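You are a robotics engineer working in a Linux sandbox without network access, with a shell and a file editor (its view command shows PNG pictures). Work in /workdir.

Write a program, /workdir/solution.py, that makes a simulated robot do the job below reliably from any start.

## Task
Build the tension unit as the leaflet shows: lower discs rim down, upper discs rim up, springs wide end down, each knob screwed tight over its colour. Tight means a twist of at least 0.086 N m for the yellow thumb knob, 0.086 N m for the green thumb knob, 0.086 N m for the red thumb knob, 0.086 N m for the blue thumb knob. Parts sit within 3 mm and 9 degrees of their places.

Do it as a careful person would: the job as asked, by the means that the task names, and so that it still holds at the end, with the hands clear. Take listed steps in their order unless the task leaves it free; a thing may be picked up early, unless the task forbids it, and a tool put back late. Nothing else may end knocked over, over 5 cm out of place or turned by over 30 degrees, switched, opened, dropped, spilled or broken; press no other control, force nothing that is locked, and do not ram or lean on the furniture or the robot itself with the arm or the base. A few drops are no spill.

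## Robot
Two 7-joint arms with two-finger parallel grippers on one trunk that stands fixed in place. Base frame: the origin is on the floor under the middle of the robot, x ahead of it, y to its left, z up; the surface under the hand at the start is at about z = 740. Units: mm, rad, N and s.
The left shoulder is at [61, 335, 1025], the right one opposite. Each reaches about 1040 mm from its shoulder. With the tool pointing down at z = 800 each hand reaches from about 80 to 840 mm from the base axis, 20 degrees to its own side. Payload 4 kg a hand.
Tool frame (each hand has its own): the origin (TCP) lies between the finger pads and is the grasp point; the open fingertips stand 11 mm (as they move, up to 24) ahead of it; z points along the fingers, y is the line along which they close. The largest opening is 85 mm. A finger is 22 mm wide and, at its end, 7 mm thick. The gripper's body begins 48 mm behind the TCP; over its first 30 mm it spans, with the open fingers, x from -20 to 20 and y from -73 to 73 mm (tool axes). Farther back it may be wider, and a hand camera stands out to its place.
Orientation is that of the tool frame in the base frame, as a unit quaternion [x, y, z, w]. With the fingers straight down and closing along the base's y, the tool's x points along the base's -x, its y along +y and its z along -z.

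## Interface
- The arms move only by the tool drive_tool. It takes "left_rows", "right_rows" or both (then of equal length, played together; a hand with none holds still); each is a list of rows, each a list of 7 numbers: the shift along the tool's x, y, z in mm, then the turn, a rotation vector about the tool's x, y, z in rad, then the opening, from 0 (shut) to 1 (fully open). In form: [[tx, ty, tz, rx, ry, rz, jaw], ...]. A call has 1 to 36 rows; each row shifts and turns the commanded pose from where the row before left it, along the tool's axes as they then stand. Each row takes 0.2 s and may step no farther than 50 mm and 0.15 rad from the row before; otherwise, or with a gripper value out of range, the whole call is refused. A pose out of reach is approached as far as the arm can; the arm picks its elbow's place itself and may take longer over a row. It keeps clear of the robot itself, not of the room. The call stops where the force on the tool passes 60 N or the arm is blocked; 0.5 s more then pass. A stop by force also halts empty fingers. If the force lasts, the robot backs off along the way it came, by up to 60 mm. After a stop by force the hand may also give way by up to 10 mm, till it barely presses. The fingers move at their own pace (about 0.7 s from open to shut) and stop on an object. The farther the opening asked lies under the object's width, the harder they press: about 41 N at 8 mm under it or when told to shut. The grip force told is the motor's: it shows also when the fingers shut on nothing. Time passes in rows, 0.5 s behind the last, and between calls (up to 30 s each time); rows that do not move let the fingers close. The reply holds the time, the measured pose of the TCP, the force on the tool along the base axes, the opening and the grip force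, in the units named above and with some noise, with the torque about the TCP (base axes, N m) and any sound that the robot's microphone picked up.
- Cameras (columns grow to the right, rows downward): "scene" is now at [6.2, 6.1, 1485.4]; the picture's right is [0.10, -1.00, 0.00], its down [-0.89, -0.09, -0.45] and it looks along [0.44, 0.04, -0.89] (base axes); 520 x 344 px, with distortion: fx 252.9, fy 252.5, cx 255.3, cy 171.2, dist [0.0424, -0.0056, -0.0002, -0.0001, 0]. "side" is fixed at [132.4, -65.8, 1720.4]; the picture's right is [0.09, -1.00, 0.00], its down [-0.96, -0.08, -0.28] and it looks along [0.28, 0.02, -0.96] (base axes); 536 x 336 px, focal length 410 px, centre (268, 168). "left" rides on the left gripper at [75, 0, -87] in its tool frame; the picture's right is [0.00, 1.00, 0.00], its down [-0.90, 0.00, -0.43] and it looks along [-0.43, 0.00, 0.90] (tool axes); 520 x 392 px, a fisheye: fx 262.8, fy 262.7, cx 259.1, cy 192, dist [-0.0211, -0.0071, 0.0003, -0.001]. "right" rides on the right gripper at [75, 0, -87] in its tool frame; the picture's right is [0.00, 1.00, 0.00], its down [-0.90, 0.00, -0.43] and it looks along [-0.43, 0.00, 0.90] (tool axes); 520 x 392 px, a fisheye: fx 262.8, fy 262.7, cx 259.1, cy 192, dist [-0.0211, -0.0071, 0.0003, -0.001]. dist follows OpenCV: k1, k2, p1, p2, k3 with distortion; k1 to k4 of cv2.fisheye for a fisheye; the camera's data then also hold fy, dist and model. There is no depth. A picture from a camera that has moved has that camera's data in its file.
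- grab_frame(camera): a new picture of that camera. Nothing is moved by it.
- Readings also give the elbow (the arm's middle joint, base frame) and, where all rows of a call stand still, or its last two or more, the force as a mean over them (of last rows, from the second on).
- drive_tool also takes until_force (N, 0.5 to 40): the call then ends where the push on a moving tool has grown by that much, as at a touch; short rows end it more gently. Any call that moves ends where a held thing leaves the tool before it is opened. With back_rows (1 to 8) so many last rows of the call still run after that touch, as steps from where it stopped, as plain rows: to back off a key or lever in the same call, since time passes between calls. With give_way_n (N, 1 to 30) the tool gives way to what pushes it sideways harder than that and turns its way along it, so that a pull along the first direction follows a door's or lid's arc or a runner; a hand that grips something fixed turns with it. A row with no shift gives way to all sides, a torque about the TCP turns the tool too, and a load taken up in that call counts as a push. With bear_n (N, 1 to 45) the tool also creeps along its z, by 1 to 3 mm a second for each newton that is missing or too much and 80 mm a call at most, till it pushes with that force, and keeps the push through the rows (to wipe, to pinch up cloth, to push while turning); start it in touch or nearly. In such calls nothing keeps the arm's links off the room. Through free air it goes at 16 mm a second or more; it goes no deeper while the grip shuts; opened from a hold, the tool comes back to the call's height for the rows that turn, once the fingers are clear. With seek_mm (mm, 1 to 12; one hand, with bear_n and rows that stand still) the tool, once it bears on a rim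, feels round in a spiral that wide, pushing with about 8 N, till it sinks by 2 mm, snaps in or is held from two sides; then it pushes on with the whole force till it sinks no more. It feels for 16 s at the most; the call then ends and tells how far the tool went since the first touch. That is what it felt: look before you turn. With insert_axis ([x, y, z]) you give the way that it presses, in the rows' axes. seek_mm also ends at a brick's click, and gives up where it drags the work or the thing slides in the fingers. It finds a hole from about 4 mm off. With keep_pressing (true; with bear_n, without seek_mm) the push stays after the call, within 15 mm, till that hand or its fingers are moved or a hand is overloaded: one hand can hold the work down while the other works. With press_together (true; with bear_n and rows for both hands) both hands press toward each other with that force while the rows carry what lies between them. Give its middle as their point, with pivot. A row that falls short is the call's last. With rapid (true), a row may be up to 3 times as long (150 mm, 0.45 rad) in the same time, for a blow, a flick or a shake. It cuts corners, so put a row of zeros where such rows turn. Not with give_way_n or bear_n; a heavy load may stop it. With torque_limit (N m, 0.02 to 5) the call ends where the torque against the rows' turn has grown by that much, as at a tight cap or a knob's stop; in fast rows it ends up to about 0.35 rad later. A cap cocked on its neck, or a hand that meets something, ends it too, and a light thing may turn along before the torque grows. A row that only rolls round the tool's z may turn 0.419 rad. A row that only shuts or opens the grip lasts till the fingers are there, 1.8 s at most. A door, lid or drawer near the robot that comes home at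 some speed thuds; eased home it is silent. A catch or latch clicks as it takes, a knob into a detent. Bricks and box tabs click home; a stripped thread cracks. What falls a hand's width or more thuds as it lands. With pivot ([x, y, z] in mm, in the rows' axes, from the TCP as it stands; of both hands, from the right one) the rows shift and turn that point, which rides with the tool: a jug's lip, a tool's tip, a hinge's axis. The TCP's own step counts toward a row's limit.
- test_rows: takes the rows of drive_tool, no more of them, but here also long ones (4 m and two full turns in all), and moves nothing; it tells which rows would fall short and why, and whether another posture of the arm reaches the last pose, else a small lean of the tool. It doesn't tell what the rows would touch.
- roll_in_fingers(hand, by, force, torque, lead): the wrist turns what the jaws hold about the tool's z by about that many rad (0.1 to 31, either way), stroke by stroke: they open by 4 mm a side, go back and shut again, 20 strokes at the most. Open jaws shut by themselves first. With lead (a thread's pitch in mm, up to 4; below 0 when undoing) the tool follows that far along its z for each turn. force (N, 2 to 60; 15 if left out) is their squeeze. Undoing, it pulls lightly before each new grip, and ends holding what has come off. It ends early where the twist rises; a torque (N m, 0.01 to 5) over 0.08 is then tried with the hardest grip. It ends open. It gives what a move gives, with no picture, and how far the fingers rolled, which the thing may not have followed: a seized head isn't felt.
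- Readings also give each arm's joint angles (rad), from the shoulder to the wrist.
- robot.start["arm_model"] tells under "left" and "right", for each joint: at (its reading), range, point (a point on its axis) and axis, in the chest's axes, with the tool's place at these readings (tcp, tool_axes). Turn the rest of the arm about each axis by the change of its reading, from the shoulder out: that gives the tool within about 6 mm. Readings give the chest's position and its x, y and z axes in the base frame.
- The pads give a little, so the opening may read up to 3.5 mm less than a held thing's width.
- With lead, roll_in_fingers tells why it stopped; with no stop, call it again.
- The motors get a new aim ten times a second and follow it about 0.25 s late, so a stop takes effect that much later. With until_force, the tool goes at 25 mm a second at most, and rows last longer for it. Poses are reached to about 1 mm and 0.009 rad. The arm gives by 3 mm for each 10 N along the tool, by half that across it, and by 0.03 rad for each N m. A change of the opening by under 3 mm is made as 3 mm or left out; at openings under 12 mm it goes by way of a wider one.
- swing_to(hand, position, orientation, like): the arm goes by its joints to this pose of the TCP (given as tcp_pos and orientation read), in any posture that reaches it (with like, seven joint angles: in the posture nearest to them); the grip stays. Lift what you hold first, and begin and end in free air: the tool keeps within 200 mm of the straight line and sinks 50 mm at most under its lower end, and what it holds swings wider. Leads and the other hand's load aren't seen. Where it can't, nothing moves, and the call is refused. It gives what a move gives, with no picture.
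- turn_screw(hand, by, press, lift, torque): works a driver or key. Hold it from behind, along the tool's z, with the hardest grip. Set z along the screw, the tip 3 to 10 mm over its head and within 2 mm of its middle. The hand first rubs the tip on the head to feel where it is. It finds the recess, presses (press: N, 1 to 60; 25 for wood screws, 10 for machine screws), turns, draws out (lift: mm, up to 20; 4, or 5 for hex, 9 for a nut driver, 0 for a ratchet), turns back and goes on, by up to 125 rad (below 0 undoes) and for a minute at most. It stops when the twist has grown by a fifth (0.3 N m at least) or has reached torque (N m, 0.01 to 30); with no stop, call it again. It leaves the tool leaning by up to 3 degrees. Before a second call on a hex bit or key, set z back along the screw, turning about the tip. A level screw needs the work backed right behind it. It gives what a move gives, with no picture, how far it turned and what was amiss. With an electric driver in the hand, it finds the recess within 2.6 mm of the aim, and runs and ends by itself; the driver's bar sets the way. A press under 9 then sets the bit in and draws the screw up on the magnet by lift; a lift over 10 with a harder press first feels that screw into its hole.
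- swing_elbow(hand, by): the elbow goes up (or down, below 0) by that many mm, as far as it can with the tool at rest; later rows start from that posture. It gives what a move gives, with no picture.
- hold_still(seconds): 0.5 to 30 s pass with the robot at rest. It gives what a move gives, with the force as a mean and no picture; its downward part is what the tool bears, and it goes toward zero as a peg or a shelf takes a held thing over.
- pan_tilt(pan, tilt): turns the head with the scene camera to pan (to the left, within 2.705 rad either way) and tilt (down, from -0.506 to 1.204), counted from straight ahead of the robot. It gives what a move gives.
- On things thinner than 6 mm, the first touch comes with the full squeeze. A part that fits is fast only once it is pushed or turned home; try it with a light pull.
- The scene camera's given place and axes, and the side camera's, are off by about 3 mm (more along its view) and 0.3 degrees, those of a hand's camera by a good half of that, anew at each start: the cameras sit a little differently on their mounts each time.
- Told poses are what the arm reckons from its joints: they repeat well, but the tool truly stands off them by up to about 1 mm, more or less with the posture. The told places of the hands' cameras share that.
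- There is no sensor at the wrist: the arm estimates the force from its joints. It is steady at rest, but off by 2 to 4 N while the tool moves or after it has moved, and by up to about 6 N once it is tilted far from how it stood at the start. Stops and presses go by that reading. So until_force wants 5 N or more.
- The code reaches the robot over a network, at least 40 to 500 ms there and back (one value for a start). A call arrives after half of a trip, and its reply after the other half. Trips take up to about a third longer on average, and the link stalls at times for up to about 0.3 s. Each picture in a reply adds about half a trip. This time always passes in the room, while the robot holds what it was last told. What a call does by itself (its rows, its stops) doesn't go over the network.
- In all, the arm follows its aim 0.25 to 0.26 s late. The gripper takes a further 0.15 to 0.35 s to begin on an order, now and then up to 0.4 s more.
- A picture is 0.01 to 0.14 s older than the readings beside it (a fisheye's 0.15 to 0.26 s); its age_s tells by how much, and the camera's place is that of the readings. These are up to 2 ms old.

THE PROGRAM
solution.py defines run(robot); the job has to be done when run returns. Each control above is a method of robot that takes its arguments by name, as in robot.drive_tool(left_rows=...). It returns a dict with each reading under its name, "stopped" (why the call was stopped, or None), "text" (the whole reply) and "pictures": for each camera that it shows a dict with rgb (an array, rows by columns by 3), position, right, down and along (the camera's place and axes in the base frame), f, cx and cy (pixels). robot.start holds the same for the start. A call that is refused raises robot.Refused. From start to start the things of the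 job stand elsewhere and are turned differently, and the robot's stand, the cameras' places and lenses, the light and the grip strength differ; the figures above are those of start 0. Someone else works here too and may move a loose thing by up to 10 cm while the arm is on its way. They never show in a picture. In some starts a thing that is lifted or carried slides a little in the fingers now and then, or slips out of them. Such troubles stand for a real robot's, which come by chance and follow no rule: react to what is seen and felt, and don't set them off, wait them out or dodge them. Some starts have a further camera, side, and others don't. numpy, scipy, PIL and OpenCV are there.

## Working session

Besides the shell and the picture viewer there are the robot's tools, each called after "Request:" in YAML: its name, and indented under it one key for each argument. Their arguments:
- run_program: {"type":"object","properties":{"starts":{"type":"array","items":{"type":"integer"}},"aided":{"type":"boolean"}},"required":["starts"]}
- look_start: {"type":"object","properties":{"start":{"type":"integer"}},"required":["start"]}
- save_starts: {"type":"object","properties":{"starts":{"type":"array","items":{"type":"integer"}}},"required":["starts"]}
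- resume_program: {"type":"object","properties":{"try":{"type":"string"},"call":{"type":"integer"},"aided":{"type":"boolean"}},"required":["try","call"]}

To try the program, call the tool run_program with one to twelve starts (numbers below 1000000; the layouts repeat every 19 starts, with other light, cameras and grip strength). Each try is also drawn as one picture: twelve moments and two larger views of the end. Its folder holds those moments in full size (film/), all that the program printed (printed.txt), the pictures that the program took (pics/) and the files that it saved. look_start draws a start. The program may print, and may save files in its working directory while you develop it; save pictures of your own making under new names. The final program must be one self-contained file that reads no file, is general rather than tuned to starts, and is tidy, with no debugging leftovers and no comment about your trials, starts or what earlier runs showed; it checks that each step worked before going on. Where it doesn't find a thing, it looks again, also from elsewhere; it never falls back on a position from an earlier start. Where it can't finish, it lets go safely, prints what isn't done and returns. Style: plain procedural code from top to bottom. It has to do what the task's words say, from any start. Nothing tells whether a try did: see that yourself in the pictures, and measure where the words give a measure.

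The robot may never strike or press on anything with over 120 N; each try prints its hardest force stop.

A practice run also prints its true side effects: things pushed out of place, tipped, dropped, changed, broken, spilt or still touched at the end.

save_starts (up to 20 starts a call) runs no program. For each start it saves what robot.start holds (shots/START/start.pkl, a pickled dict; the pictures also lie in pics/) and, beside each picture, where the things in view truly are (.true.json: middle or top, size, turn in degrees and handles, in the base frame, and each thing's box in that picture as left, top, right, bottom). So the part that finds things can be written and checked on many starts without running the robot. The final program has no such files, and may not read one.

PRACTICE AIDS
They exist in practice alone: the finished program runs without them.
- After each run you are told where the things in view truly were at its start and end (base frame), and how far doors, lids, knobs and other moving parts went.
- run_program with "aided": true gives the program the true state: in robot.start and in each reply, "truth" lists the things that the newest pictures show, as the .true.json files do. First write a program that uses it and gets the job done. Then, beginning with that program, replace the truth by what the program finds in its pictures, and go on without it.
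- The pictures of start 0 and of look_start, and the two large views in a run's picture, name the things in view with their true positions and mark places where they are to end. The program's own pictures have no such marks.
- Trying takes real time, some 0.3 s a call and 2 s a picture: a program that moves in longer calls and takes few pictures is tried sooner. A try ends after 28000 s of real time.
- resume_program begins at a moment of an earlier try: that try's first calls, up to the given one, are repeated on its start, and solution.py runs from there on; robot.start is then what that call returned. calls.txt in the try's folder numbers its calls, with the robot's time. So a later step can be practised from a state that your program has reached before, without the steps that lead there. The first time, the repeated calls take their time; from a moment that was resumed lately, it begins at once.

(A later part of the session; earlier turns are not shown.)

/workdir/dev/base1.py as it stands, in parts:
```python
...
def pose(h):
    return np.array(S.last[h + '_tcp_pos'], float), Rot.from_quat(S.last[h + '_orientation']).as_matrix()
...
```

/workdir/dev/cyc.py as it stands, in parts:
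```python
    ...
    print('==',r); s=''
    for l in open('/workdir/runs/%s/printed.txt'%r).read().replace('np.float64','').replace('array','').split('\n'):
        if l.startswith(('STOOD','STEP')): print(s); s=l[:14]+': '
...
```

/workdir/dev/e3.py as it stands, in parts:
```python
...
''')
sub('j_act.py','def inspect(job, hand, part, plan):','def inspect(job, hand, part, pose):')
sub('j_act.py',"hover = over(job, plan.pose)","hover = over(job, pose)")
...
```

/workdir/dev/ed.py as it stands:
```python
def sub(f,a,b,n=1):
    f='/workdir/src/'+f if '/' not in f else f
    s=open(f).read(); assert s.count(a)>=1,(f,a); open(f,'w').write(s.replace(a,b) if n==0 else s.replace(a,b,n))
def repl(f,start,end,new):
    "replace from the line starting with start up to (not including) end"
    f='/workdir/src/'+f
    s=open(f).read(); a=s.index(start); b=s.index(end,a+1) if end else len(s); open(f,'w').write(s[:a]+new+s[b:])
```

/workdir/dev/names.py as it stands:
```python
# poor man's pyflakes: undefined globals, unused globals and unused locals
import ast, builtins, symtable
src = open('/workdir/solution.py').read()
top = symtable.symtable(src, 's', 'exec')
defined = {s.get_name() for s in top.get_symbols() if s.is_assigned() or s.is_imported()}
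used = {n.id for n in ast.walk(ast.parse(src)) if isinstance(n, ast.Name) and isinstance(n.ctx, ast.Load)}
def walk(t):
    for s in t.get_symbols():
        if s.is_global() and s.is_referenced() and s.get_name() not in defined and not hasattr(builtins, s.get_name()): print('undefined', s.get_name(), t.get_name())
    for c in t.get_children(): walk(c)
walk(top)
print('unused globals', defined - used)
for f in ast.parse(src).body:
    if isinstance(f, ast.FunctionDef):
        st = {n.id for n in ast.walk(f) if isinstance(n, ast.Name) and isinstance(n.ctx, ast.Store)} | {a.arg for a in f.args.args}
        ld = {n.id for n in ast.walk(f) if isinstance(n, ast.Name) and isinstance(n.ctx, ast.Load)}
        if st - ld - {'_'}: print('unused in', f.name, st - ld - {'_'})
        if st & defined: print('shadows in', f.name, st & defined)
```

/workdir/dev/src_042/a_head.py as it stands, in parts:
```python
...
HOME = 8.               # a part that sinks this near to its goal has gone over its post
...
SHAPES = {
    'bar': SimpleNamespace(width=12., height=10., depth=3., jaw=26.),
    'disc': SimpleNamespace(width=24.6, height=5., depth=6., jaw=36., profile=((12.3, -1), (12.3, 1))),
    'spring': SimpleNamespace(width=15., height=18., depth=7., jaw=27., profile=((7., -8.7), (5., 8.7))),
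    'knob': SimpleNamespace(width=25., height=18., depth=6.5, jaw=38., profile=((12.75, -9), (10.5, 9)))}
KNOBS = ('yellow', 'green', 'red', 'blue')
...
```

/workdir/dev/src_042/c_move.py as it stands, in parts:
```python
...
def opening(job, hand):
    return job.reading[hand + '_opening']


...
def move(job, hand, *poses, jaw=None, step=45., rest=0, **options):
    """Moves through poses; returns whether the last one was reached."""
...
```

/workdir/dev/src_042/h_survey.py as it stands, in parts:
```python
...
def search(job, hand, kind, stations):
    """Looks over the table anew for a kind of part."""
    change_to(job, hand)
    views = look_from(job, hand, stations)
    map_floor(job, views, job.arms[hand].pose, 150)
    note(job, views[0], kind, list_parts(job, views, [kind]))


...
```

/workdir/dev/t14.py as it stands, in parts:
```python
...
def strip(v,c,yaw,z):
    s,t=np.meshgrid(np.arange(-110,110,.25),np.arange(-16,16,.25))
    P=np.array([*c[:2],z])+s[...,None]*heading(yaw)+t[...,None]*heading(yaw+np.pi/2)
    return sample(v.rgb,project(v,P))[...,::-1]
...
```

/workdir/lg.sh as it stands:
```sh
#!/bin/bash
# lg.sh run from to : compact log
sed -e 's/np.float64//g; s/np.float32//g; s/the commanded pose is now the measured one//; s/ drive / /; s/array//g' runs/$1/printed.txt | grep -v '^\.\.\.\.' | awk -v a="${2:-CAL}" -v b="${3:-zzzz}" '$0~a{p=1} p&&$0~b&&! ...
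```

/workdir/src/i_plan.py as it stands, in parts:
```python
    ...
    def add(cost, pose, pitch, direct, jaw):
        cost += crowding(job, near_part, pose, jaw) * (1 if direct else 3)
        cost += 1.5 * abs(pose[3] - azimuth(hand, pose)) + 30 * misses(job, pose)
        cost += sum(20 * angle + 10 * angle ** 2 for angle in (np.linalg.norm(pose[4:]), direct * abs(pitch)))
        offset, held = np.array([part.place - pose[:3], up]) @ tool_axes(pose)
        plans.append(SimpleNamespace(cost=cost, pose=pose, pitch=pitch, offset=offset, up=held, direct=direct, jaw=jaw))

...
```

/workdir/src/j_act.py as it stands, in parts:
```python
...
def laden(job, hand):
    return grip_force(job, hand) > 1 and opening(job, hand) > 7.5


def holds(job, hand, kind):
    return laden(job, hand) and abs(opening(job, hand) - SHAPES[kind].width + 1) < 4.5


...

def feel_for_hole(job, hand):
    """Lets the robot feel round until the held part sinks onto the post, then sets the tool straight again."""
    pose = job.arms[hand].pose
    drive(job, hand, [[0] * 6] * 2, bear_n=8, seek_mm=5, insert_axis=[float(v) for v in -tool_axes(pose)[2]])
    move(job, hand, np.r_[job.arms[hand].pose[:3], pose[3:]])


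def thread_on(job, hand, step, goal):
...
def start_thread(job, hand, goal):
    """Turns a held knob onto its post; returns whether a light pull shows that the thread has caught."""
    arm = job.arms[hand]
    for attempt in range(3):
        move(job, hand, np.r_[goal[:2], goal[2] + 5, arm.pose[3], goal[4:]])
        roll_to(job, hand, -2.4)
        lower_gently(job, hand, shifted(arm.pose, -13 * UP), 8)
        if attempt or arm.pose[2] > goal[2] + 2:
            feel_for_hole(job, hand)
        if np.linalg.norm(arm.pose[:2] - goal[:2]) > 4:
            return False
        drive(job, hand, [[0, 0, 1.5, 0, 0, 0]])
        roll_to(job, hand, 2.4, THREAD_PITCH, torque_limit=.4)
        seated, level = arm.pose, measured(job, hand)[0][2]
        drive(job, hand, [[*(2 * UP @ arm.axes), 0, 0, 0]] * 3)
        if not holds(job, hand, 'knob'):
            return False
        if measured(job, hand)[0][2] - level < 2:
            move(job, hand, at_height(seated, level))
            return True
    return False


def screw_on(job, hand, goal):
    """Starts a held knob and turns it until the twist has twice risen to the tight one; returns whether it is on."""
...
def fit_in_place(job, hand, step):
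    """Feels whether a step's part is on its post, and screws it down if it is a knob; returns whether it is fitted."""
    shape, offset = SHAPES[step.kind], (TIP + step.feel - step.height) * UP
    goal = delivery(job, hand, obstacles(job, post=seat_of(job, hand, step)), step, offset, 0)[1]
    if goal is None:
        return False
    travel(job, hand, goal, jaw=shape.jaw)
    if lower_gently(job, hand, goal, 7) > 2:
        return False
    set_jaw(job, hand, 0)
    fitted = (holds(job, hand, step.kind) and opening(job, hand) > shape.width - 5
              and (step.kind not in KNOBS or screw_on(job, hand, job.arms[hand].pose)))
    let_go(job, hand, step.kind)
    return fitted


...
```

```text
ped: the twist at the wrist rose to the torque asked for']
   turns 5.2276032607963945 2
ALL DONE
   #306 t=1244.9 drive r n=19  [291.3, -591.5, 1010.1] yaw -1.442 z(-0.002 0.001) op 32.7 g 0.1 F [0.1, 1.3, 0.2] Tz -0.05 q [-1.82  0.75 -1.72  1.8   0.74  1.51  1.68] 
cpu 54.3
....................................................................................................
....................................................................................................
....................................................................................................
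....................................................................................................
....................................................................................................
....................................................................................................
....................................................................................................
....................................................................................................
....................................................................................................
....................................................................................................
....................................................................................................
....................................................................................................
....................................................................................................
....................................................................................................
....................................................................................................
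....................................................................................................
....................................................................................................
....................................................................................................
....................................................................................................
....................................................................................................
....................................................................................................
....................................................................................................

start 84: the program ran to its end; ended at 1418 s after 313 calls; force stops 0; side effects: none; picture: runs/047_start84/film.png
truly, at the start (base frame, mm): eyelet bar middle [571.0, 65.0, 750.0], turned -78.0 degrees; tension disc middle [562.0, 327.0, 758.0], turned 69.0 degrees; tension disc middle [580.0, 374.0, 761.0], turned 69.0 degrees; tension spring middle [606.0, -99.0, 757.0], turned -93.0 degrees; tension disc middle [610.0, 309.0, 758.0], turned 69.0 degrees; tension disc middle [628.0, 355.0, 761.0], turned 69.0 degrees; tension spring middle [658.0, -102.0, 757.0], turned -93.0 degrees; tension disc middle [659.0, 290.0, 758.0], turned 69.0 degrees; tension disc middle [677.0, 337.0, 761.0], turned 69.0 degrees; tension spring middle [710.0, -105.0, 757.0], turned -93.0 degrees; tension disc middle [707.0, 272.0, 758.0], turned 69.0 degrees; tension disc middle [725.0, 318.0, 761.0], turned 69.0 degrees; tension spring middle [762.0, -107.0, 757.0], turned -93.0 degrees; yellow thumb knob middle [637.0, 63.0, 749.0], turned -19.0 degrees;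 green thumb knob middle [545.0, -137.0, 749.0], turned 127.0 degrees; red thumb knob middle [786.0, -48.0, 749.0], turned -131.0 degrees
truly, at the end (base frame, mm): eyelet bar middle [745.0, 91.0, 778.0], turned -90.0 degrees; tension disc middle [717.0, 13.0, 775.0], turned 58.0 degrees; tension disc middle [717.0, 13.0, 780.0], turned -4.0 degrees; tension disc middle [717.0, 65.0, 775.0], turned -14.0 degrees; tension disc middle [717.0, 65.0, 780.0], turned -28.0 degrees; tension disc middle [717.0, 116.0, 775.0], turned 66.0 degrees; tension disc middle [717.0, 116.0, 780.0], turned -5.0 degrees; tension spring middle [717.0, 65.0, 788.0], turned -82.0 degrees; tension disc middle [717.0, 168.0, 775.0], turned 73.0 degrees; tension disc middle [717.0, 169.0, 780.0], turned -55.0 degrees; tension spring middle [717.0, 12.0, 788.0], turned -134.0 degrees; yellow thumb knob middle [717.0, 168.0, 806.0], turned -128.0 degrees; green thumb knob middle [717.0, 116.0, 806.0], turned 80.0 degrees; red thumb knob middle [717.0, 64.0, 806.0], turned -24.0 degrees; blue thumb knob middle [717.0, 12.0, 806.0], turned -44.0 degrees; small brown carton back bottom flap middle [546.0, -595.0, 750.0], turned to 0.0 degrees (shut 90.0, open 0.0)
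truly, parts that move: small brown carton back bottom flap turns from 90 (shut) to 0 (open) degrees: 0 at the start, 0 to 0 on the way, 0 at the end
pped: the twist at the wrist rose to the torque asked for']
   turns 5.344263834082754 2
ALL DONE
   #313 t=1417.6 drive l n=21  [291.4, 591.4, 1009.4] yaw 1.443 z(-0.003 0.003) op 33.6 g 0.0 F [-1.6, -1.4, -0.6] Tz 0.12 q [-0.2   0.16  0.75  1.85 -0.12  1.18  2.69] 
cpu 46.6
....................................................................................................
....................................................................................................
....................................................................................................
....................................................................................................
....................................................................................................
....................................................................................................
....................................................................................................
....................................................................................................
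....................................................................................................
....................................................................................................
....................................................................................................
....................................................................................................
....................................................................................................
....................................................................................................
....................................................................................................
....................................................................................................
....................................................................................................
....................................................................................................
....................................................................................................
....................................................................................................
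....................................................................................................
....................................................................................................

start 87: the program ran to its end; ended at 1355 s after 301 calls; force stops 0; side effects: none; picture: runs/047_start87/film.png
truly, at the start (base frame, mm): eyelet bar middle [365.0, 124.0, 750.0], turned 116.0 degrees; tension disc middle [369.0, 294.0, 758.0], turned 116.0 degrees; tension disc middle [347.0, 339.0, 761.0], turned 116.0 degrees; tension spring middle [350.0, -31.0, 757.0], turned -91.0 degrees; tension disc middle [416.0, 317.0, 758.0], turned 116.0 degrees; tension disc middle [394.0, 362.0, 761.0], turned 116.0 degrees; tension spring middle [402.0, -33.0, 757.0], turned -91.0 degrees; tension disc middle [463.0, 340.0, 758.0], turned 116.0 degrees; tension disc middle [441.0, 385.0, 761.0], turned 116.0 degrees; tension spring middle [454.0, -34.0, 757.0], turned -91.0 degrees; tension disc middle [509.0, 363.0, 758.0], turned 116.0 degrees; tension disc middle [488.0, 408.0, 761.0], turned 116.0 degrees; tension spring middle [506.0, -35.0, 757.0], turned -91.0 degrees; yellow thumb knob middle [453.0, -113.0, 754.0], turned -75.0 degrees; green thumb knob middle [276.0, 27.0, 749.0], turned 177.0 degrees; red thumb knob middle [611.0, -98.0, 749.0], turned -131.0 degrees
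truly, at the end (base frame, mm): eyelet bar middle [495.0, 140.0, 778.0], turned 90.0 degrees; tension disc middle [467.0, 219.0, 775.0], turned -2.0 degrees; tension disc middle [467.0, 219.0, 780.0], turned 93.0 degrees; tension spring middle [467.0, 218.0, 788.0], turned -167.0 degrees; tension disc middle [466.0, 166.0, 775.0], turned 107.0 degrees; tension disc middle [466.0, 166.0, 780.0], turned -1.0 degrees; tension spring middle [467.0, 167.0, 788.0], turned -70.0 degrees; tension disc middle [467.0, 114.0, 775.0], turned 9.0 degrees; tension disc middle [467.0, 115.0, 780.0], turned -5.0 degrees; tension spring middle [467.0, 115.0, 788.0], turned -85.0 degrees; tension disc middle [467.0, 62.0, 775.0], turned 124.0 degrees; tension disc middle [467.0, 62.0, 780.0], turned 91.0 degrees; tension spring middle [467.0, 63.0, 788.0], turned -115.0 degrees; yellow thumb knob middle [467.0, 218.0, 806.0], turned 60.0 degrees; green thumb knob middle [467.0, 166.0, 806.0], turned 79.0 degrees; red thumb knob middle [467.0, 114.0, 806.0], turned 38.0 degrees
opped: the twist at the wrist rose to the torque asked for']
   turns 5.513763848475622 2
ALL DONE
   #301 t=1355.3 drive l n=17  [288.3, 589.3, 1011.3] yaw 1.443 z(0.003 -0.000) op 32.8 g 0.2 F [0.2, 0.2, -0.9] Tz -0.01 q [-0.7   0.13  0.18  1.84 -0.03  1.18  2.58] 
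cpu 50.8
....................................................................................................
....................................................................................................
....................................................................................................
....................................................................................................
....................................................................................................
....................................................................................................
....................................................................................................
....................................................................................................
....................................................................................................
....................................................................................................
....................................................................................................
....................................................................................................
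....................................................................................................
....................................................................................................
....................................................................................................
....................................................................................................
....................................................................................................
....................................................................................................
....................................................................................................
....................................................................................................
....................................................................................................
....................................................................................................
```

```bash
cd /workdir; for r in runs/047_*; do echo "== $r $(grep midway $r/printed.txt | tr -d '\n')"; awk '/^STEP/{s=$0} /^LOST|^MISSED|set down|near None|clear |thud/{print "   ", s, "|", substr($0,1,70)}' $r/printed.txt | sed 's/np.float64//; s/array//g'; done | cut -c1-130; grep -h "seek_mm" runs/047_*/printed.txt | wc -l
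```

```text
== runs/047_start74    midway [0.03 0.08] [0.78 1.  ]
== runs/047_start75    midway [0.02 0.08] [0.76 1.  ]
    STEP knob at red | LOST [ 435.3  -113.2   807.5    -4.96    0.03    0.08]
== runs/047_start76    midway [0.04 0.13] [0.72 1.  ]
    STEP knob at yellow |    set down ((-108.5383518581191), ([402.59,   3.9 , 76
== runs/047_start77    midway [0.05 0.09] [0.88 1.  ]
    STEP knob at yellow |    set down ((-97.46300142789515), ([379.36,  55.81, 76
== runs/047_start78    midway [0.02 0.11] [0.78 1.  ]
    STEP knob at blue |    set down ((-101.73689130132318), ([352.79, -17.5 , 7
== runs/047_start79    midway [0.03 0.09] [0.71 1.  ]
== runs/047_start80    midway [0.03 0.08] [0.77 1.  ]
    STEP spring at yellow |    set down ((-43.06724213838072), ([384.86,  70.67, 76
== runs/047_start81    midway [0.04 0.1 ] [0.95 1.  ]
== runs/047_start82    midway [0.02 0.09] [0.82 1.  ]
== runs/047_start83    midway [0.03 0.1 ] [0.84 1.  ]
    STEP upper disc at blue |    set down ((-108.53833516856004), ([452.06,  28.66, 7
    STEP knob at red |    set down ((-108.53833516856004), ([446.1 ,  24.34, 7
== runs/047_start84    midway [0.03 0.08] [0.65 1.  ]
    STEP knob at red |    set down ((-103.17175665109244), ([579.02,  33.28, 7
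    STEP knob at blue |    set down ((-90.89966465758084), ([575.97, 103.62, 76
== runs/047_start87    midway [0.04 0.09] [0.85 1.  ]
    STEP knob at yellow |    set down ((-88.44699016101828), ([330.52,  78.14, 76
18
```

```bash
cd /workdir; W=170 ./lg.sh 047_start83 "STEP upper disc at blue" "STEP spring" | grep -v " pic " | sed 's/ q \[[^]]*\]//' | head -50; echo; awk '/^STEP/{if(s)print s,n; s=$0;n=0} /^   #/{n++} END{print s,n}' runs/047_start81/printed.txt | tr '\n' ';'
```

```text
STEP upper disc at blue
   hands [(20.1, 'left'), (39.5, 'right')]
   #113 t=226.3 l n=13  [528.8, 321.7, 854.1] yaw 0.076 z(0.000 -0.004) op 36.9 g 0.0 F [0.3, -1.0, -0.9] Tz -0.15 
   near (([ 0., -4.,  0.]), 0.88)
   #115 t=227.8 l n=3  [463.9, 316.5, 854.0] yaw 0.078 z(-0.000 0.006) op 36.9 g 0.1 F [-0.9, 0.7, -1.9] Tz -0.1 
   near (([ 0., -4.,  0.]), 0.9)
   costs [(11.9, 1.0, 763)]
   rim 0.3305533 -4.0 762.9406265589502 0.9285227
   fit disc [462.29 313.96 761.53] [-0. -0. -1.] misfit 0.028 moved [-1.77  1.3   2.5 ]
   plan namespace(cost=(3.09), pose=([462.29, 313.96, 779.53,   1.37,   0.  ,   0.  ]), pitch=(0.0), offset=([ 0.,  0., 18.]), up=([ 0.,  0., -1.]), direct=True, jaw=36.0
   #117 t=232.0 l n=14  [461.6, 313.4, 801.5] yaw 1.371 z(-0.006 -0.005) op 36.9 g 0.1 F [-0.4, -0.9, 0.4] Tz -0.04 
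   #118 t=233.6 l n=5 {'until_force': 12} [462.9, 314.5, 779.3] yaw 1.371 z(-0.003 -0.003) op 36.9 g 0.1 F [-0.9, -1.7, -0.8] Tz 0.0 q [-0.21  0.67 -0.34  1.98  0.4   0.5
   #119 t=234.8 l n=1  [462.5, 314.3, 780.4] yaw 1.371 z(0.003 -0.003) op 23.6 g 40.1 F [-1.6, -1.3, -0.5] Tz -0.07 
   #120 t=240.2 l n=24  [570.0, -37.2, 833.9] yaw 0.016 z(0.006 0.004) op 20.9 g 30.8 F [-0.3, -0.2, -0.8] Tz -0.14 
   #121 t=241.8 l n=6 {'until_force': 8} [568.6, -38.3, 822.1] yaw 0.010 z(-0.002 0.004) op 17.5 g 32.1 F [0.5, -0.8, -1.4] Tz 0.09 q [ 0.36  1.06 -0.68  1.03  0.62  1.23
   #122 t=243.0 l n=4 {'until_force': 8} [568.3, -37.5, 821.5] yaw 0.010 z(-0.002 0.004) op 17.5 g 32.0 F [0.3, 0.1, -0.6] Tz 0.06 q [ 0.35  1.06 -0.68  1.04  0.62  1.23 
   #123 t=256.6 l n=2 {'bear_n': 8, 'seek_mm': 5, 'insert_axis': [-0.0019799406017819462, -0.0040098797036088926, 0.9999900002999911]} [580.2, -23.9, 792.7] yaw 0.000 z(-
   #124 t=257.4 l n=1  [580.2, -23.8, 793.0] yaw 0.014 z(-0.012 -0.006) op 17.1 g 31.9 F [0.0, 1.5, 0.3] Tz 0.1 
   set down ((-108.53833516856004), ([452.06,  28.66, 765.03,  -0.54,   0.  ,   0.  ]), ([452.06,  28.66, 740.03]))
   #125 t=263.2 l n=18  [451.6, 28.8, 784.0] yaw -0.538 z(0.004 0.007) op 17.1 g 32.0 F [0.3, -1.8, -0.8] Tz -0.1 
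   #126 t=264.8 l n=5 {'until_force': 8} [451.9, 28.9, 764.1] yaw -0.547 z(0.004 0.001) op 17.1 g 32.3 F [-1.1, 0.8, 2.0] Tz -0.06 q [ 0.21  0.95 -0.75  1.67  0.82  0.87 
   #127 t=265.9 l n=1  [452.2, 29.1, 762.8] yaw -0.547 z(0.004 0.001) op 39.1 g 0.1 F [-0.4, -0.4, -1.8] Tz -0.03 
   hands [(11.1, 'left'), (15.5, 'right')]
   #128 t=268.9 l n=7  [507.9, -4.9, 853.6] yaw -0.538 z(-0.001 -0.004) op 36.1 g 0.1 F [-0.6, 0.0, -0.7] Tz -0.13 
   near (([ 0.,  0., 11.]), 0.89)
   #130 t=270.4 l n=3  [452.0, 29.9, 854.2] yaw -0.538 z(0.001 -0.002) op 36.1 g 0.1 F [0.5, -0.5, -0.8] Tz -0.04 
   near (([-4.,  2., 11.]), 0.91)
   costs [(5.7, 1.0, 742)]
   rim 0.012044907 -3.5 742.414760356433 0.88886905
   fit disc [452.79  27.09 740.61] [-0. -0. -1.] misfit 0.016 moved [  4.73  -3.56 -18.42]
   plan namespace(cost=(1.14), pose=([452.79,  27.09, 764.53,  -0.54,   0.  ,   0.  ]), pitch=(0.0), offset=([ 0.  ,  0.  , 23.92]), up=([ 0.,  0., -1.]), direct=True, ja
   #132 t=272.6 l n=4  [453.0, 27.2, 794.8] yaw -0.545 z(-0.001 0.002) op 36.1 g 0.2 F [0.1, -0.5, -0.1] Tz -0.01 
   #133 t=274.6 l n=7 {'until_force': 12} [453.0, 26.8, 764.2] yaw -0.545 z(-0.001 0.002) op 36.1 g 0.1 F [-1.5, -1.3, -1.0] Tz 0.08 q [ 0.22  0.95 -0.75  1.65  0.81  0.8
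   #134 t=275.8 l n=1  [453.0, 26.6, 764.4] yaw -0.545 z(-0.001 0.002) op 24.3 g 40.4 F [-1.4, -1.4, -0.8] Tz 0.07 
   #135 t=280.4 l n=20  [568.2, -37.9, 839.5] yaw 0.006 z(0.004 0.000) op 24.3 g 39.9 F [-0.2, 0.0, -0.5] Tz -0.14 
   #136 t=282.2 l n=6 {'until_force': 8} [568.4, -37.1, 810.0] yaw 0.006 z(0.004 0.000) op 24.3 g 39.4 F [0.5, -0.6, -0.8] Tz -0.05 q [ 0.36  1.07 -0.66  1.06  0.62  1.19
   #137 t=283.4 l n=1  [568.4, -37.0, 810.1] yaw 0.006 z(0.004 0.000) op 33.1 g 0.0 F [0.3, -0.2, -0.7] Tz -0.04 

STEP eyelet bar 15;STEP lower disc at yellow 25;STEP lower disc at green 10;STEP lower disc at red 14;STEP lower disc at blue 10;STEP upper disc at yellow 10;STEP upper disc at green 10;STEP upper disc at red 11;STEP upper disc at blue 10;STEP spring at yellow 10;STEP spring at green 10;STEP spring at red 10;STEP spring at blue 10;STEP knob at yellow 31;STEP knob at green 29;STEP knob at red 52;STEP knob at blue 31;
```

```bash
cd /workdir; python - <<'E'
import glob,re,collections,numpy as np
D=collections.defaultdict(list); S=[]
for f in sorted(glob.glob('runs/0*/printed.txt')):
    n=int(f[5:8])
    if n not in (23,24,25,26,27,28,29,30,31,32,33,34,35,36,38,41,42,47): continue
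    step=None; st=0; ops=[]; 
    for l in open(f):
        if l.startswith('STEP'): step=l[5:].strip(); st=0
        if step is None: continue
        kind='disc' if 'disc' in step else step.split()[0]
        if l.startswith('   plan'): st=1 if 'direct=True' in l else 0; last=None; continue
        m=re.match(r'\s+#(\d+) t=\S+ (\S+) [lr] n=(\d+) (.*?)\[([-\d., ]+)\] yaw.* op (\S+) g (\S+)',l)
        if not m: continue
        rows,op,g=int(m[3]),float(m[6]),float(m[7]); z=float(m[5].split(',')[2])
        if st==1:
            if rows>=6 and last and last[1]>1 and z>800 and not m[4].strip():
                if op>5: D[kind].append((round(op-last[0],1),last[0],f[5:-12],step,m[1]))
                st=2
            last=(op,g)
        if 'seek_mm' in l and kind!='knob':
            mm=re.search(r'first touch: \[([^]]*)\]',l)
            v=np.array([float(x) for x in mm[1].split(',')]) if mm else np.full(3,np.nan)
            S.append((round(float(np.hypot(*v[:2])),1),v[2],op,f[5:-12],step))
for k,v in D.items():
    v.sort(); print(k,len(v),'grasp op',np.percentile([x[1] for x in v],[0,1,50,99,100]),'drift',np.percentile([x[0] for x in v],[0,.5,2,50,98,100])); print('   ',v[:5],v[-2:])
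S.sort(); print(len(S)); print([s[:2] for s in S[:-10]][::3]); [print(s) for s in S[-10:]]
E
```

```text
eyelet 66 grasp op [11.8 11.8 12.  12.2 12.2] drift [0. 0. 0. 0. 0. 0.]
    [(0.0, 11.8, '023_start29', 'eyelet bar', '45'), (0.0, 11.8, '030_start14', 'eyelet bar', '55'), (0.0, 11.8, '030_start16', 'eyelet bar', '55'), (0.0, 11.8, '041_start61', 'eyelet bar', '37'), (0.0, 11.9, '023_start19', 'eyelet bar', '37')] [(0.0, 12.2, '047_start79', 'eyelet bar', '39'), (0.0, 12.2, '047_start83', 'eyelet bar', '38')]
disc 513 grasp op [23.4 23.4 24.  24.9 25. ] drift [-2.7 -1.2 -0.4  0.   0.   0. ]
    [(-2.7, 23.6, '047_start83', 'upper disc at blue', '120'), (-1.3, 24.8, '023_start19', 'lower disc at red', '67'), (-1.2, 24.8, '030_start17', 'lower disc at red', '66'), (-1.2, 24.8, '047_start81', 'lower disc at blue', '101'), (-1.0, 24.5, '042_start64', 'upper disc at red', '108')] [(0.0, 25.0, '023_start26', 'lower disc at yellow', '46'), (0.0, 25.0, '023_start28', 'lower disc at red', '66')]
spring 293 grasp op [12.9 13.1 14.  14.5 14.5] drift [-1.7 -1.6 -0.9  0.   0.   0. ]
    [(-1.7, 14.5, '036_start33', 'spring at red', '167'), (-1.6, 14.0, '041_start55', 'spring at red', '150'), (-1.6, 14.3, '047_start77', 'spring at green', '141'), (-1.1, 14.4, '047_start83', 'spring at red', '165'), (-0.9, 13.2, '036_start48', 'spring at red', '147')] [(0.0, 14.5, '042_start71', 'spring at green', '173'), (0.0, 14.5, '042_start71', 'spring at yellow', '163')]
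knob 257 grasp op [23.5   23.556 24.7   25.3   25.3  ] drift [-1.5   -1.2   -0.652  0.     0.     0.   ]
    [(-1.5, 25.2, '042_start62', 'knob at yellow', '249'), (-1.2, 25.2, '036_start33', 'knob at yellow', '205'), (-1.2, 25.2, '042_start62', 'knob at green', '279'), (-0.8, 24.3, '023_start30', 'knob at red', '264'), (-0.7, 24.7, '042_start64', 'knob at green', '200')] [(0.0, 25.3, '047_start76', 'knob at yellow', '181'), (0.0, 25.3, '047_start84', 'knob at green', '208')]
106
[(0.1, np.float64(-0.2)), (0.4, np.float64(-27.8)), (0.6, np.float64(-25.6)), (0.7, np.float64(-0.1)), (0.9, np.float64(-28.6)), (0.9, np.float64(-0.2)), (1.1, np.float64(-28.5)), (1.3, np.float64(-26.7)), (1.4, np.float64(-19.9)), (1.5, np.float64(-0.1)), (1.6, np.float64(0.2)), (1.7, np.float64(-0.1)), (1.8, np.float64(-26.9)), (1.8, np.float64(-22.4)), (2.0, np.float64(-28.4)), (2.0, np.float64(-25.8)), (2.1, np.float64(-26.4)), (2.3, np.float64(-28.6)), (2.3, np.float64(-24.9)), (2.4, np.float64(-28.6)), (2.5, np.float64(-26.7)), (2.6, np.float64(-28.5)), (2.6, np.float64(-26.7)), (2.6, np.float64(-25.6)), (2.7, np.float64(-28.6)), (2.7, np.float64(-26.5)), (2.7, np.float64(-24.4)), (2.8, np.float64(-28.5)), (2.9, np.float64(-27.0)), (3.0, np.float64(-28.5)), (3.1, np.float64(-26.0)), (3.3, np.float64(-26.7))]
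(3.5, np.float64(-26.5), 23.6, '036_start33', 'upper disc at green')
(3.6, np.float64(-26.6), 23.4, '041_start56', 'upper disc at yellow')
(3.7, np.float64(-25.5), 23.6, '036_start33', 'upper disc at red')
(3.7, np.float64(-23.0), 23.5, '042_start71', 'upper disc at yellow')
(3.8, np.float64(-27.1), 23.6, '036_start33', 'lower disc at red')
(4.0, np.float64(-26.7), 23.6, '036_start33', 'upper disc at blue')
(4.6, np.float64(-29.1), 23.7, '023_start29', 'upper disc at green')
(4.8, np.float64(-25.5), 23.5, '042_start71', 'upper disc at red')
(5.7, np.float64(-22.2), 13.7, '042_start71', 'spring at red')
(18.2, np.float64(-28.9), 17.1, '047_start83', 'upper disc at blue')
```

```bash
cd /workdir/dev; python - <<'E'
from ed import *
sub('j_act.py', '''    return laden(job, hand) and abs(opening(job, hand) - SHAPES[kind].width + 1) < 4.5
''', '''    """Whether the fingers hold something as wide as that part, which they do not once it has tipped between them."""
    return laden(job, hand) and abs(opening(job, hand) - SHAPES[kind].width + 1) < 2.5
''')
sub('j_act.py', '''    """Lets the robot feel round until the held part sinks onto the post, then sets the tool straight again."""
''', '''    """Lets the robot feel round until the held part sinks, and sets the tool straight; returns how far it strayed."""
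''')
sub('j_act.py', '''    move(job, hand, np.r_[job.arms[hand].pose[:3], pose[3:]])
''', '''    move(job, hand, np.r_[job.arms[hand].pose[:3], pose[3:]])
    return np.linalg.norm(job.arms[hand].pose[:2] - pose[:2])
''')
sub('j_act.py', '''    feel_for_hole(job, hand)
    return job.arms[hand].pose[2] - goal[2] < HOME
''', '''    return feel_for_hole(job, hand) < HOME and job.arms[hand].pose[2] - goal[2] < HOME
''')
sub('j_act.py', '''        if attempt or arm.pose[2] > goal[2] + 2:
            feel_for_hole(job, hand)
        if np.linalg.norm(arm.pose[:2] - goal[:2]) > 4:
            return False
''', '''        if (attempt or arm.pose[2] > goal[2] + 2) and feel_for_hole(job, hand) > 4:
            return False
''')
sub('j_act.py', '''    fitted = (holds(job, hand, step.kind) and opening(job, hand) > shape.width - 5
              and (step.kind not in KNOBS or screw_on(job, hand, job.arms[hand].pose)))
''', '''    fitted = holds(job, hand, step.kind) and (step.kind not in KNOBS or screw_on(job, hand, job.arms[hand].pose))
''')
E
cd ..; W=150 ./lg.sh 047_start81 "STEP knob at red" "STEP knob at blue" | grep -v " pic " | sed 's/ q \[[^]]*\]//' | head -32; python - <<'E'
import glob,re
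# openings read when feeling a part on its post, and during knob starts
lo={}
for f in sorted(glob.glob('/workdir/runs/0[34]*/printed.txt')):
    step=None
    for l in open(f):
        if l.startswith('STEP'): step=l[5:].strip()
        m=re.match(r'\s+#(\d+) t=\S+ (\S+) [lr] n=(\d+) (.*?)\[([-\d., ]+)\] yaw.* op (\S+) g (\S+)',l)
        if m and step and float(m[7])>10 and float(m[6])>7.5:
            k='disc' if 'disc' in step else step.split()[0]; op=float(m[6]); w={'disc':24.6,'spring':15,'knob':25,'eyelet':12}[k]
            if 2.2<abs(op-w+1)<4.5: lo.setdefault((f[14:-12],step),set()).add(op)
for k,v in lo.items(): print(k,sorted(v))
E
```

```text
STEP knob at red
   #245 t=797.5 l n=24  [467.9, 131.4, 979.3] yaw -0.257 z(0.002 -0.002) op 84.8 g 0.0 F [0.3, -0.9, 0.5] Tz -0.09 q [ 0.4   0.4  -0.08  1.57  0.03  1
   #247 t=799.5 l n=7  [448.4, 291.5, 979.2] yaw 0.092 z(0.004 -0.002) op 84.8 g 0.1 F [0.5, -0.4, 0.5] Tz 0.09 q [ 0.15  0.26  0.07  1.78 -0.02  1.1 
   #249 t=801.4 l n=6  [358.1, 371.1, 979.6] yaw 0.332 z(-0.001 0.006) op 84.8 g 0.0 F [-0.3, -0.8, 0.4] Tz 0.11 q [ 0.01  0.07  0.16  2.02 -0.01  1.0
   #251 t=803.8 l n=9  [357.8, 150.8, 980.4] yaw -0.350 z(0.002 -0.002) op 84.8 g 0.1 F [0.1, -1.0, 1.0] Tz 0.11 q [ 0.37  0.18 -0.19  1.89  0.04  1.0
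   #253 t=808.9 l n=17  [289.6, 591.0, 1009.8] yaw 1.442 z(-0.001 0.002) op 84.8 g 0.0 F [0.7, -1.6, 1.3] Tz 0.06 q [-0.33  0.14  0.6   1.85 -0.09  1.
   #254 t=813.5 r n=20  [369.1, 31.2, 980.4] yaw 0.666 z(0.006 0.002) op 85.2 g 0.0 F [-0.7, -0.8, 0.4] Tz -0.13 q [ 0.21  0.77 -1.25  1.47  0.73  1.4
   #256 t=815.7 r n=8  [473.2, -148.6, 980.1] yaw 0.222 z(0.002 0.000) op 85.2 g 0.0 F [-0.1, -0.3, -0.5] Tz -0.05 q [-0.28  0.7  -1.22  1.55  0.67  1
   #258 t=817.5 r n=6  [378.7, -128.8, 980.0] yaw 0.366 z(-0.004 -0.001) op 85.2 g 0.1 F [0.0, -0.8, -0.3] Tz -0.04 q [-0.32  0.59 -1.36  1.78  0.61  
   #260 t=820.5 r n=8  [519.0, 16.6, 874.5] yaw 0.354 z(-0.004 0.001) op 85.2 g 0.2 F [0.4, -0.5, -0.1] Tz -0.06 q [ 0.2   1.   -1.02  1.24  0.83  1.3
   #262 t=822.7 r n=7  [487.9, 91.2, 875.2] yaw 0.478 z(0.002 -0.001) op 85.2 g 0.0 F [0.0, -0.5, 0.1] Tz -0.12 q [ 0.37  1.05 -1.03  1.12  0.86  1.38
   #264 t=824.8 r n=7  [517.8, 166.6, 875.1] yaw 0.336 z(-0.002 -0.000) op 85.2 g 0.1 F [-0.7, -0.1, 1.4] Tz -0.04 q [ 0.6   1.18 -0.94  0.65  0.84  1
   stray 0.019755865581374484 [480.92   5.59 769.11]
   hands [(208.4, 'left'), (124.7, 'right')]
   #266 t=833.6 r n=36  [473.8, -54.0, 859.4] yaw 2.380 z(0.034 0.058) op 38.4 g 0.0 F [-0.8, -0.5, -0.1] Tz -0.04 q [ 0.51  0.61 -0.09  1.67  0.03  0
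   #267 t=837.2 r n=15  [559.1, -126.4, 855.0] yaw 1.009 z(0.045 0.071) op 38.4 g 0.0 F [-0.3, -0.4, -0.3] Tz 0.06 q [ 0.53  0.69  0.29  1.53 -0.3   0
   near (([0., 0., 0.]), 0.92)
   #269 t=838.5 r n=3  [609.4, -157.0, 854.8] yaw 1.018 z(0.041 0.071) op 38.4 g 0.1 F [0.3, 0.0, -1.0] Tz -0.08 q [ 0.41  0.77  0.26  1.37 -0.29  0.9
   near (([ 2., -2.,  0.]), 0.94)
   costs [(4.0, 1.0, 748), (23.2, -1.0, 746), (27.5, -0.13, 749), (35.8, -0.12, 750), (39.1, -0.12, 750)]
   fit red [ 612.51 -155.87  747.92] [0. 0. 1.] misfit 0.010 moved [ 0.28  2.78 -3.91]
   plan namespace(cost=(19.339753963567976), pose=([ 612.1 , -157.21,  765.37,   -5.01,    0.02,    0.08]), pitch=(0.08000000000000007), offset=([-0. 
   #271 t=841.4 r n=6  [613.0, -156.7, 796.2] yaw 1.271 z(0.027 0.072) op 38.4 g 0.0 F [0.2, -0.1, 0.3] Tz -0.08 q [ 0.37  0.86  0.18  1.38 -0.27  0.8
   #272 t=843.4 r n=7 {'until_force': 12} [611.6, -156.9, 765.3] yaw 1.271 z(0.024 0.072) op 38.4 g 0.0 F [0.8, 0.2, 0.9] Tz 0.01 q [ 0.36  0.91  0.18
   #273 t=844.7 r n=1  [611.7, -157.0, 765.4] yaw 1.271 z(0.025 0.081) op 24.8 g 36.6 F [0.4, 0.0, 1.3] Tz -0.02 q [ 0.36  0.91  0.17  1.41 -0.28  0.8
   #274 t=852.6 r n=36  [385.3, -42.4, 808.1] yaw -2.054 z(0.047 0.068) op 24.8 g 36.7 F [-1.0, -0.6, -0.9] Tz 0.02 q [ 0.31  0.67 -0.57  1.94  0.59  
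   #275 t=859.4 r n=31  [465.2, 63.2, 839.1] yaw 0.658 z(0.062 0.053) op 24.8 g 37.0 F [-0.3, 0.3, -0.3] Tz -0.06 q [ 0.23  1.07 -1.16  1.43  1.06  1.
   #276 t=860.1 r n=1  [465.3, 62.4, 833.9] yaw 0.658 z(0.062 0.053) op 24.8 g 36.7 F [-0.3, 0.3, 0.3] Tz 0.05 q [ 0.23  1.08 -1.16  1.44  1.07  1.22 
   #277 t=860.9 r n=1  [464.4, 62.2, 833.3] yaw 0.757 z(0.066 0.050) op 24.8 g 36.7 F [-0.8, -0.8, -0.7] Tz -0.06 q [ 0.23  1.09 -1.17  1.44  1.08  1.
   #278 t=862.2 r n=3 {'until_force': 8} [465.8, 63.3, 828.9] yaw 0.754 z(0.065 0.054) op 24.8 g 36.8 F [-0.1, -0.2, 1.1] Tz 0.0 q [ 0.23  1.09 -1.16 
   #279 t=863.3 r n=2 {'until_force': 8} [465.9, 63.4, 828.9] yaw 0.745 z(0.065 0.049) op 24.8 g 36.8 F [1.1, -0.5, 1.4] Tz -0.02 q [ 0.23  1.09 -1.16
   #280 t=864.1 r n=1  [465.8, 63.4, 828.9] yaw 0.743 z(0.066 0.050) op 24.8 g 36.4 F [2.6, 1.5, 1.2] Tz -0.03 q [ 0.23  1.09 -1.16  1.44  1.08  1.22 
('030_start17', 'spring at green') [18.0]
('031_start3', 'spring at yellow') [17.8]
('033_start11', 'spring at yellow') [18.0]
('033_start14', 'spring at green') [18.1]
('033_start8', 'spring at yellow') [18.0]
('034_start11', 'spring at yellow') [18.0, 18.4]
('034_start11', 'spring at green') [18.0]
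('034_start11', 'knob at yellow') [28.4]
('036_start40', 'spring at green') [18.1]
('047_start83', 'upper disc at blue') [20.9]
```

```bash
cd /workdir; cp -r src dev/src_048; cat fin.sh; ./fin.sh; grep -n "print\|#dev\|hook\|open(" solution.py; grep -n "^\s*#" solution.py; md5sum solution.py; cp solution.py dev/final_048.py
```

```text
#!/bin/bash
cd /workdir; cat src/*.py | grep -v '#dev' | python -c "import sys; sys.stdout.write(sys.stdin.read().rstrip()+'\n')" > solution.py
python dev/names.py; python -c "import ast;ast.parse(open('solution.py').read())"; wc -l solution.py; awk 'length>125' solution.py | wc -l; awk '{if(length>m)m=length}END{print m}' solution.py; grep -n "print\|hook\|open(" solution.py
unused globals {'run'}
shadows in ring_colours {'colour'}
shadows in odd_cells {'colour'}
shadows in make_steps {'colour'}
1464 solution.py
0
120
1461:        print(f'Not done: {left} ({trouble})')
1461:        print(f'Not done: {left} ({trouble})')
15:# The robot.
32:# The unit; heights are above the table.
44:# Per shape: its width and height, how far past its middle the fingertips reach, and the opening
45:# with which they come. A profile lists radii along the axis, from the wide end to the narrow one.
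56:# Where the hands take pictures: (ahead of the base, toward their own side, height, roll, pitch).
67:# ---------------------------------------------------------------- cameras
142:# ---------------------------------------------------------------- arms
353:# ---------------------------------------------------------------- the base
427:# ---------------------------------------------------------------- colours
478:# ---------------------------------------------------------------- finding parts
504:        # Dark seams are too thin and a tray's pegs and edges too wooden, though wood shows through a spring on it.
663:# ---------------------------------------------------------------- looking over the table
861:# ---------------------------------------------------------------- choosing how to take and bring a part
969:        # Only the lower corners of leaning fingertips get down to the rim.
972:        # Both corners stay under the axis, and the wide end juts out so that the part can be stood on it.
1069:# ---------------------------------------------------------------- handling parts
1278:# ---------------------------------------------------------------- lost parts
1358:# ---------------------------------------------------------------- the job
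0cf6f213e8bb30ecba87ddb615f43819  solution.py
```

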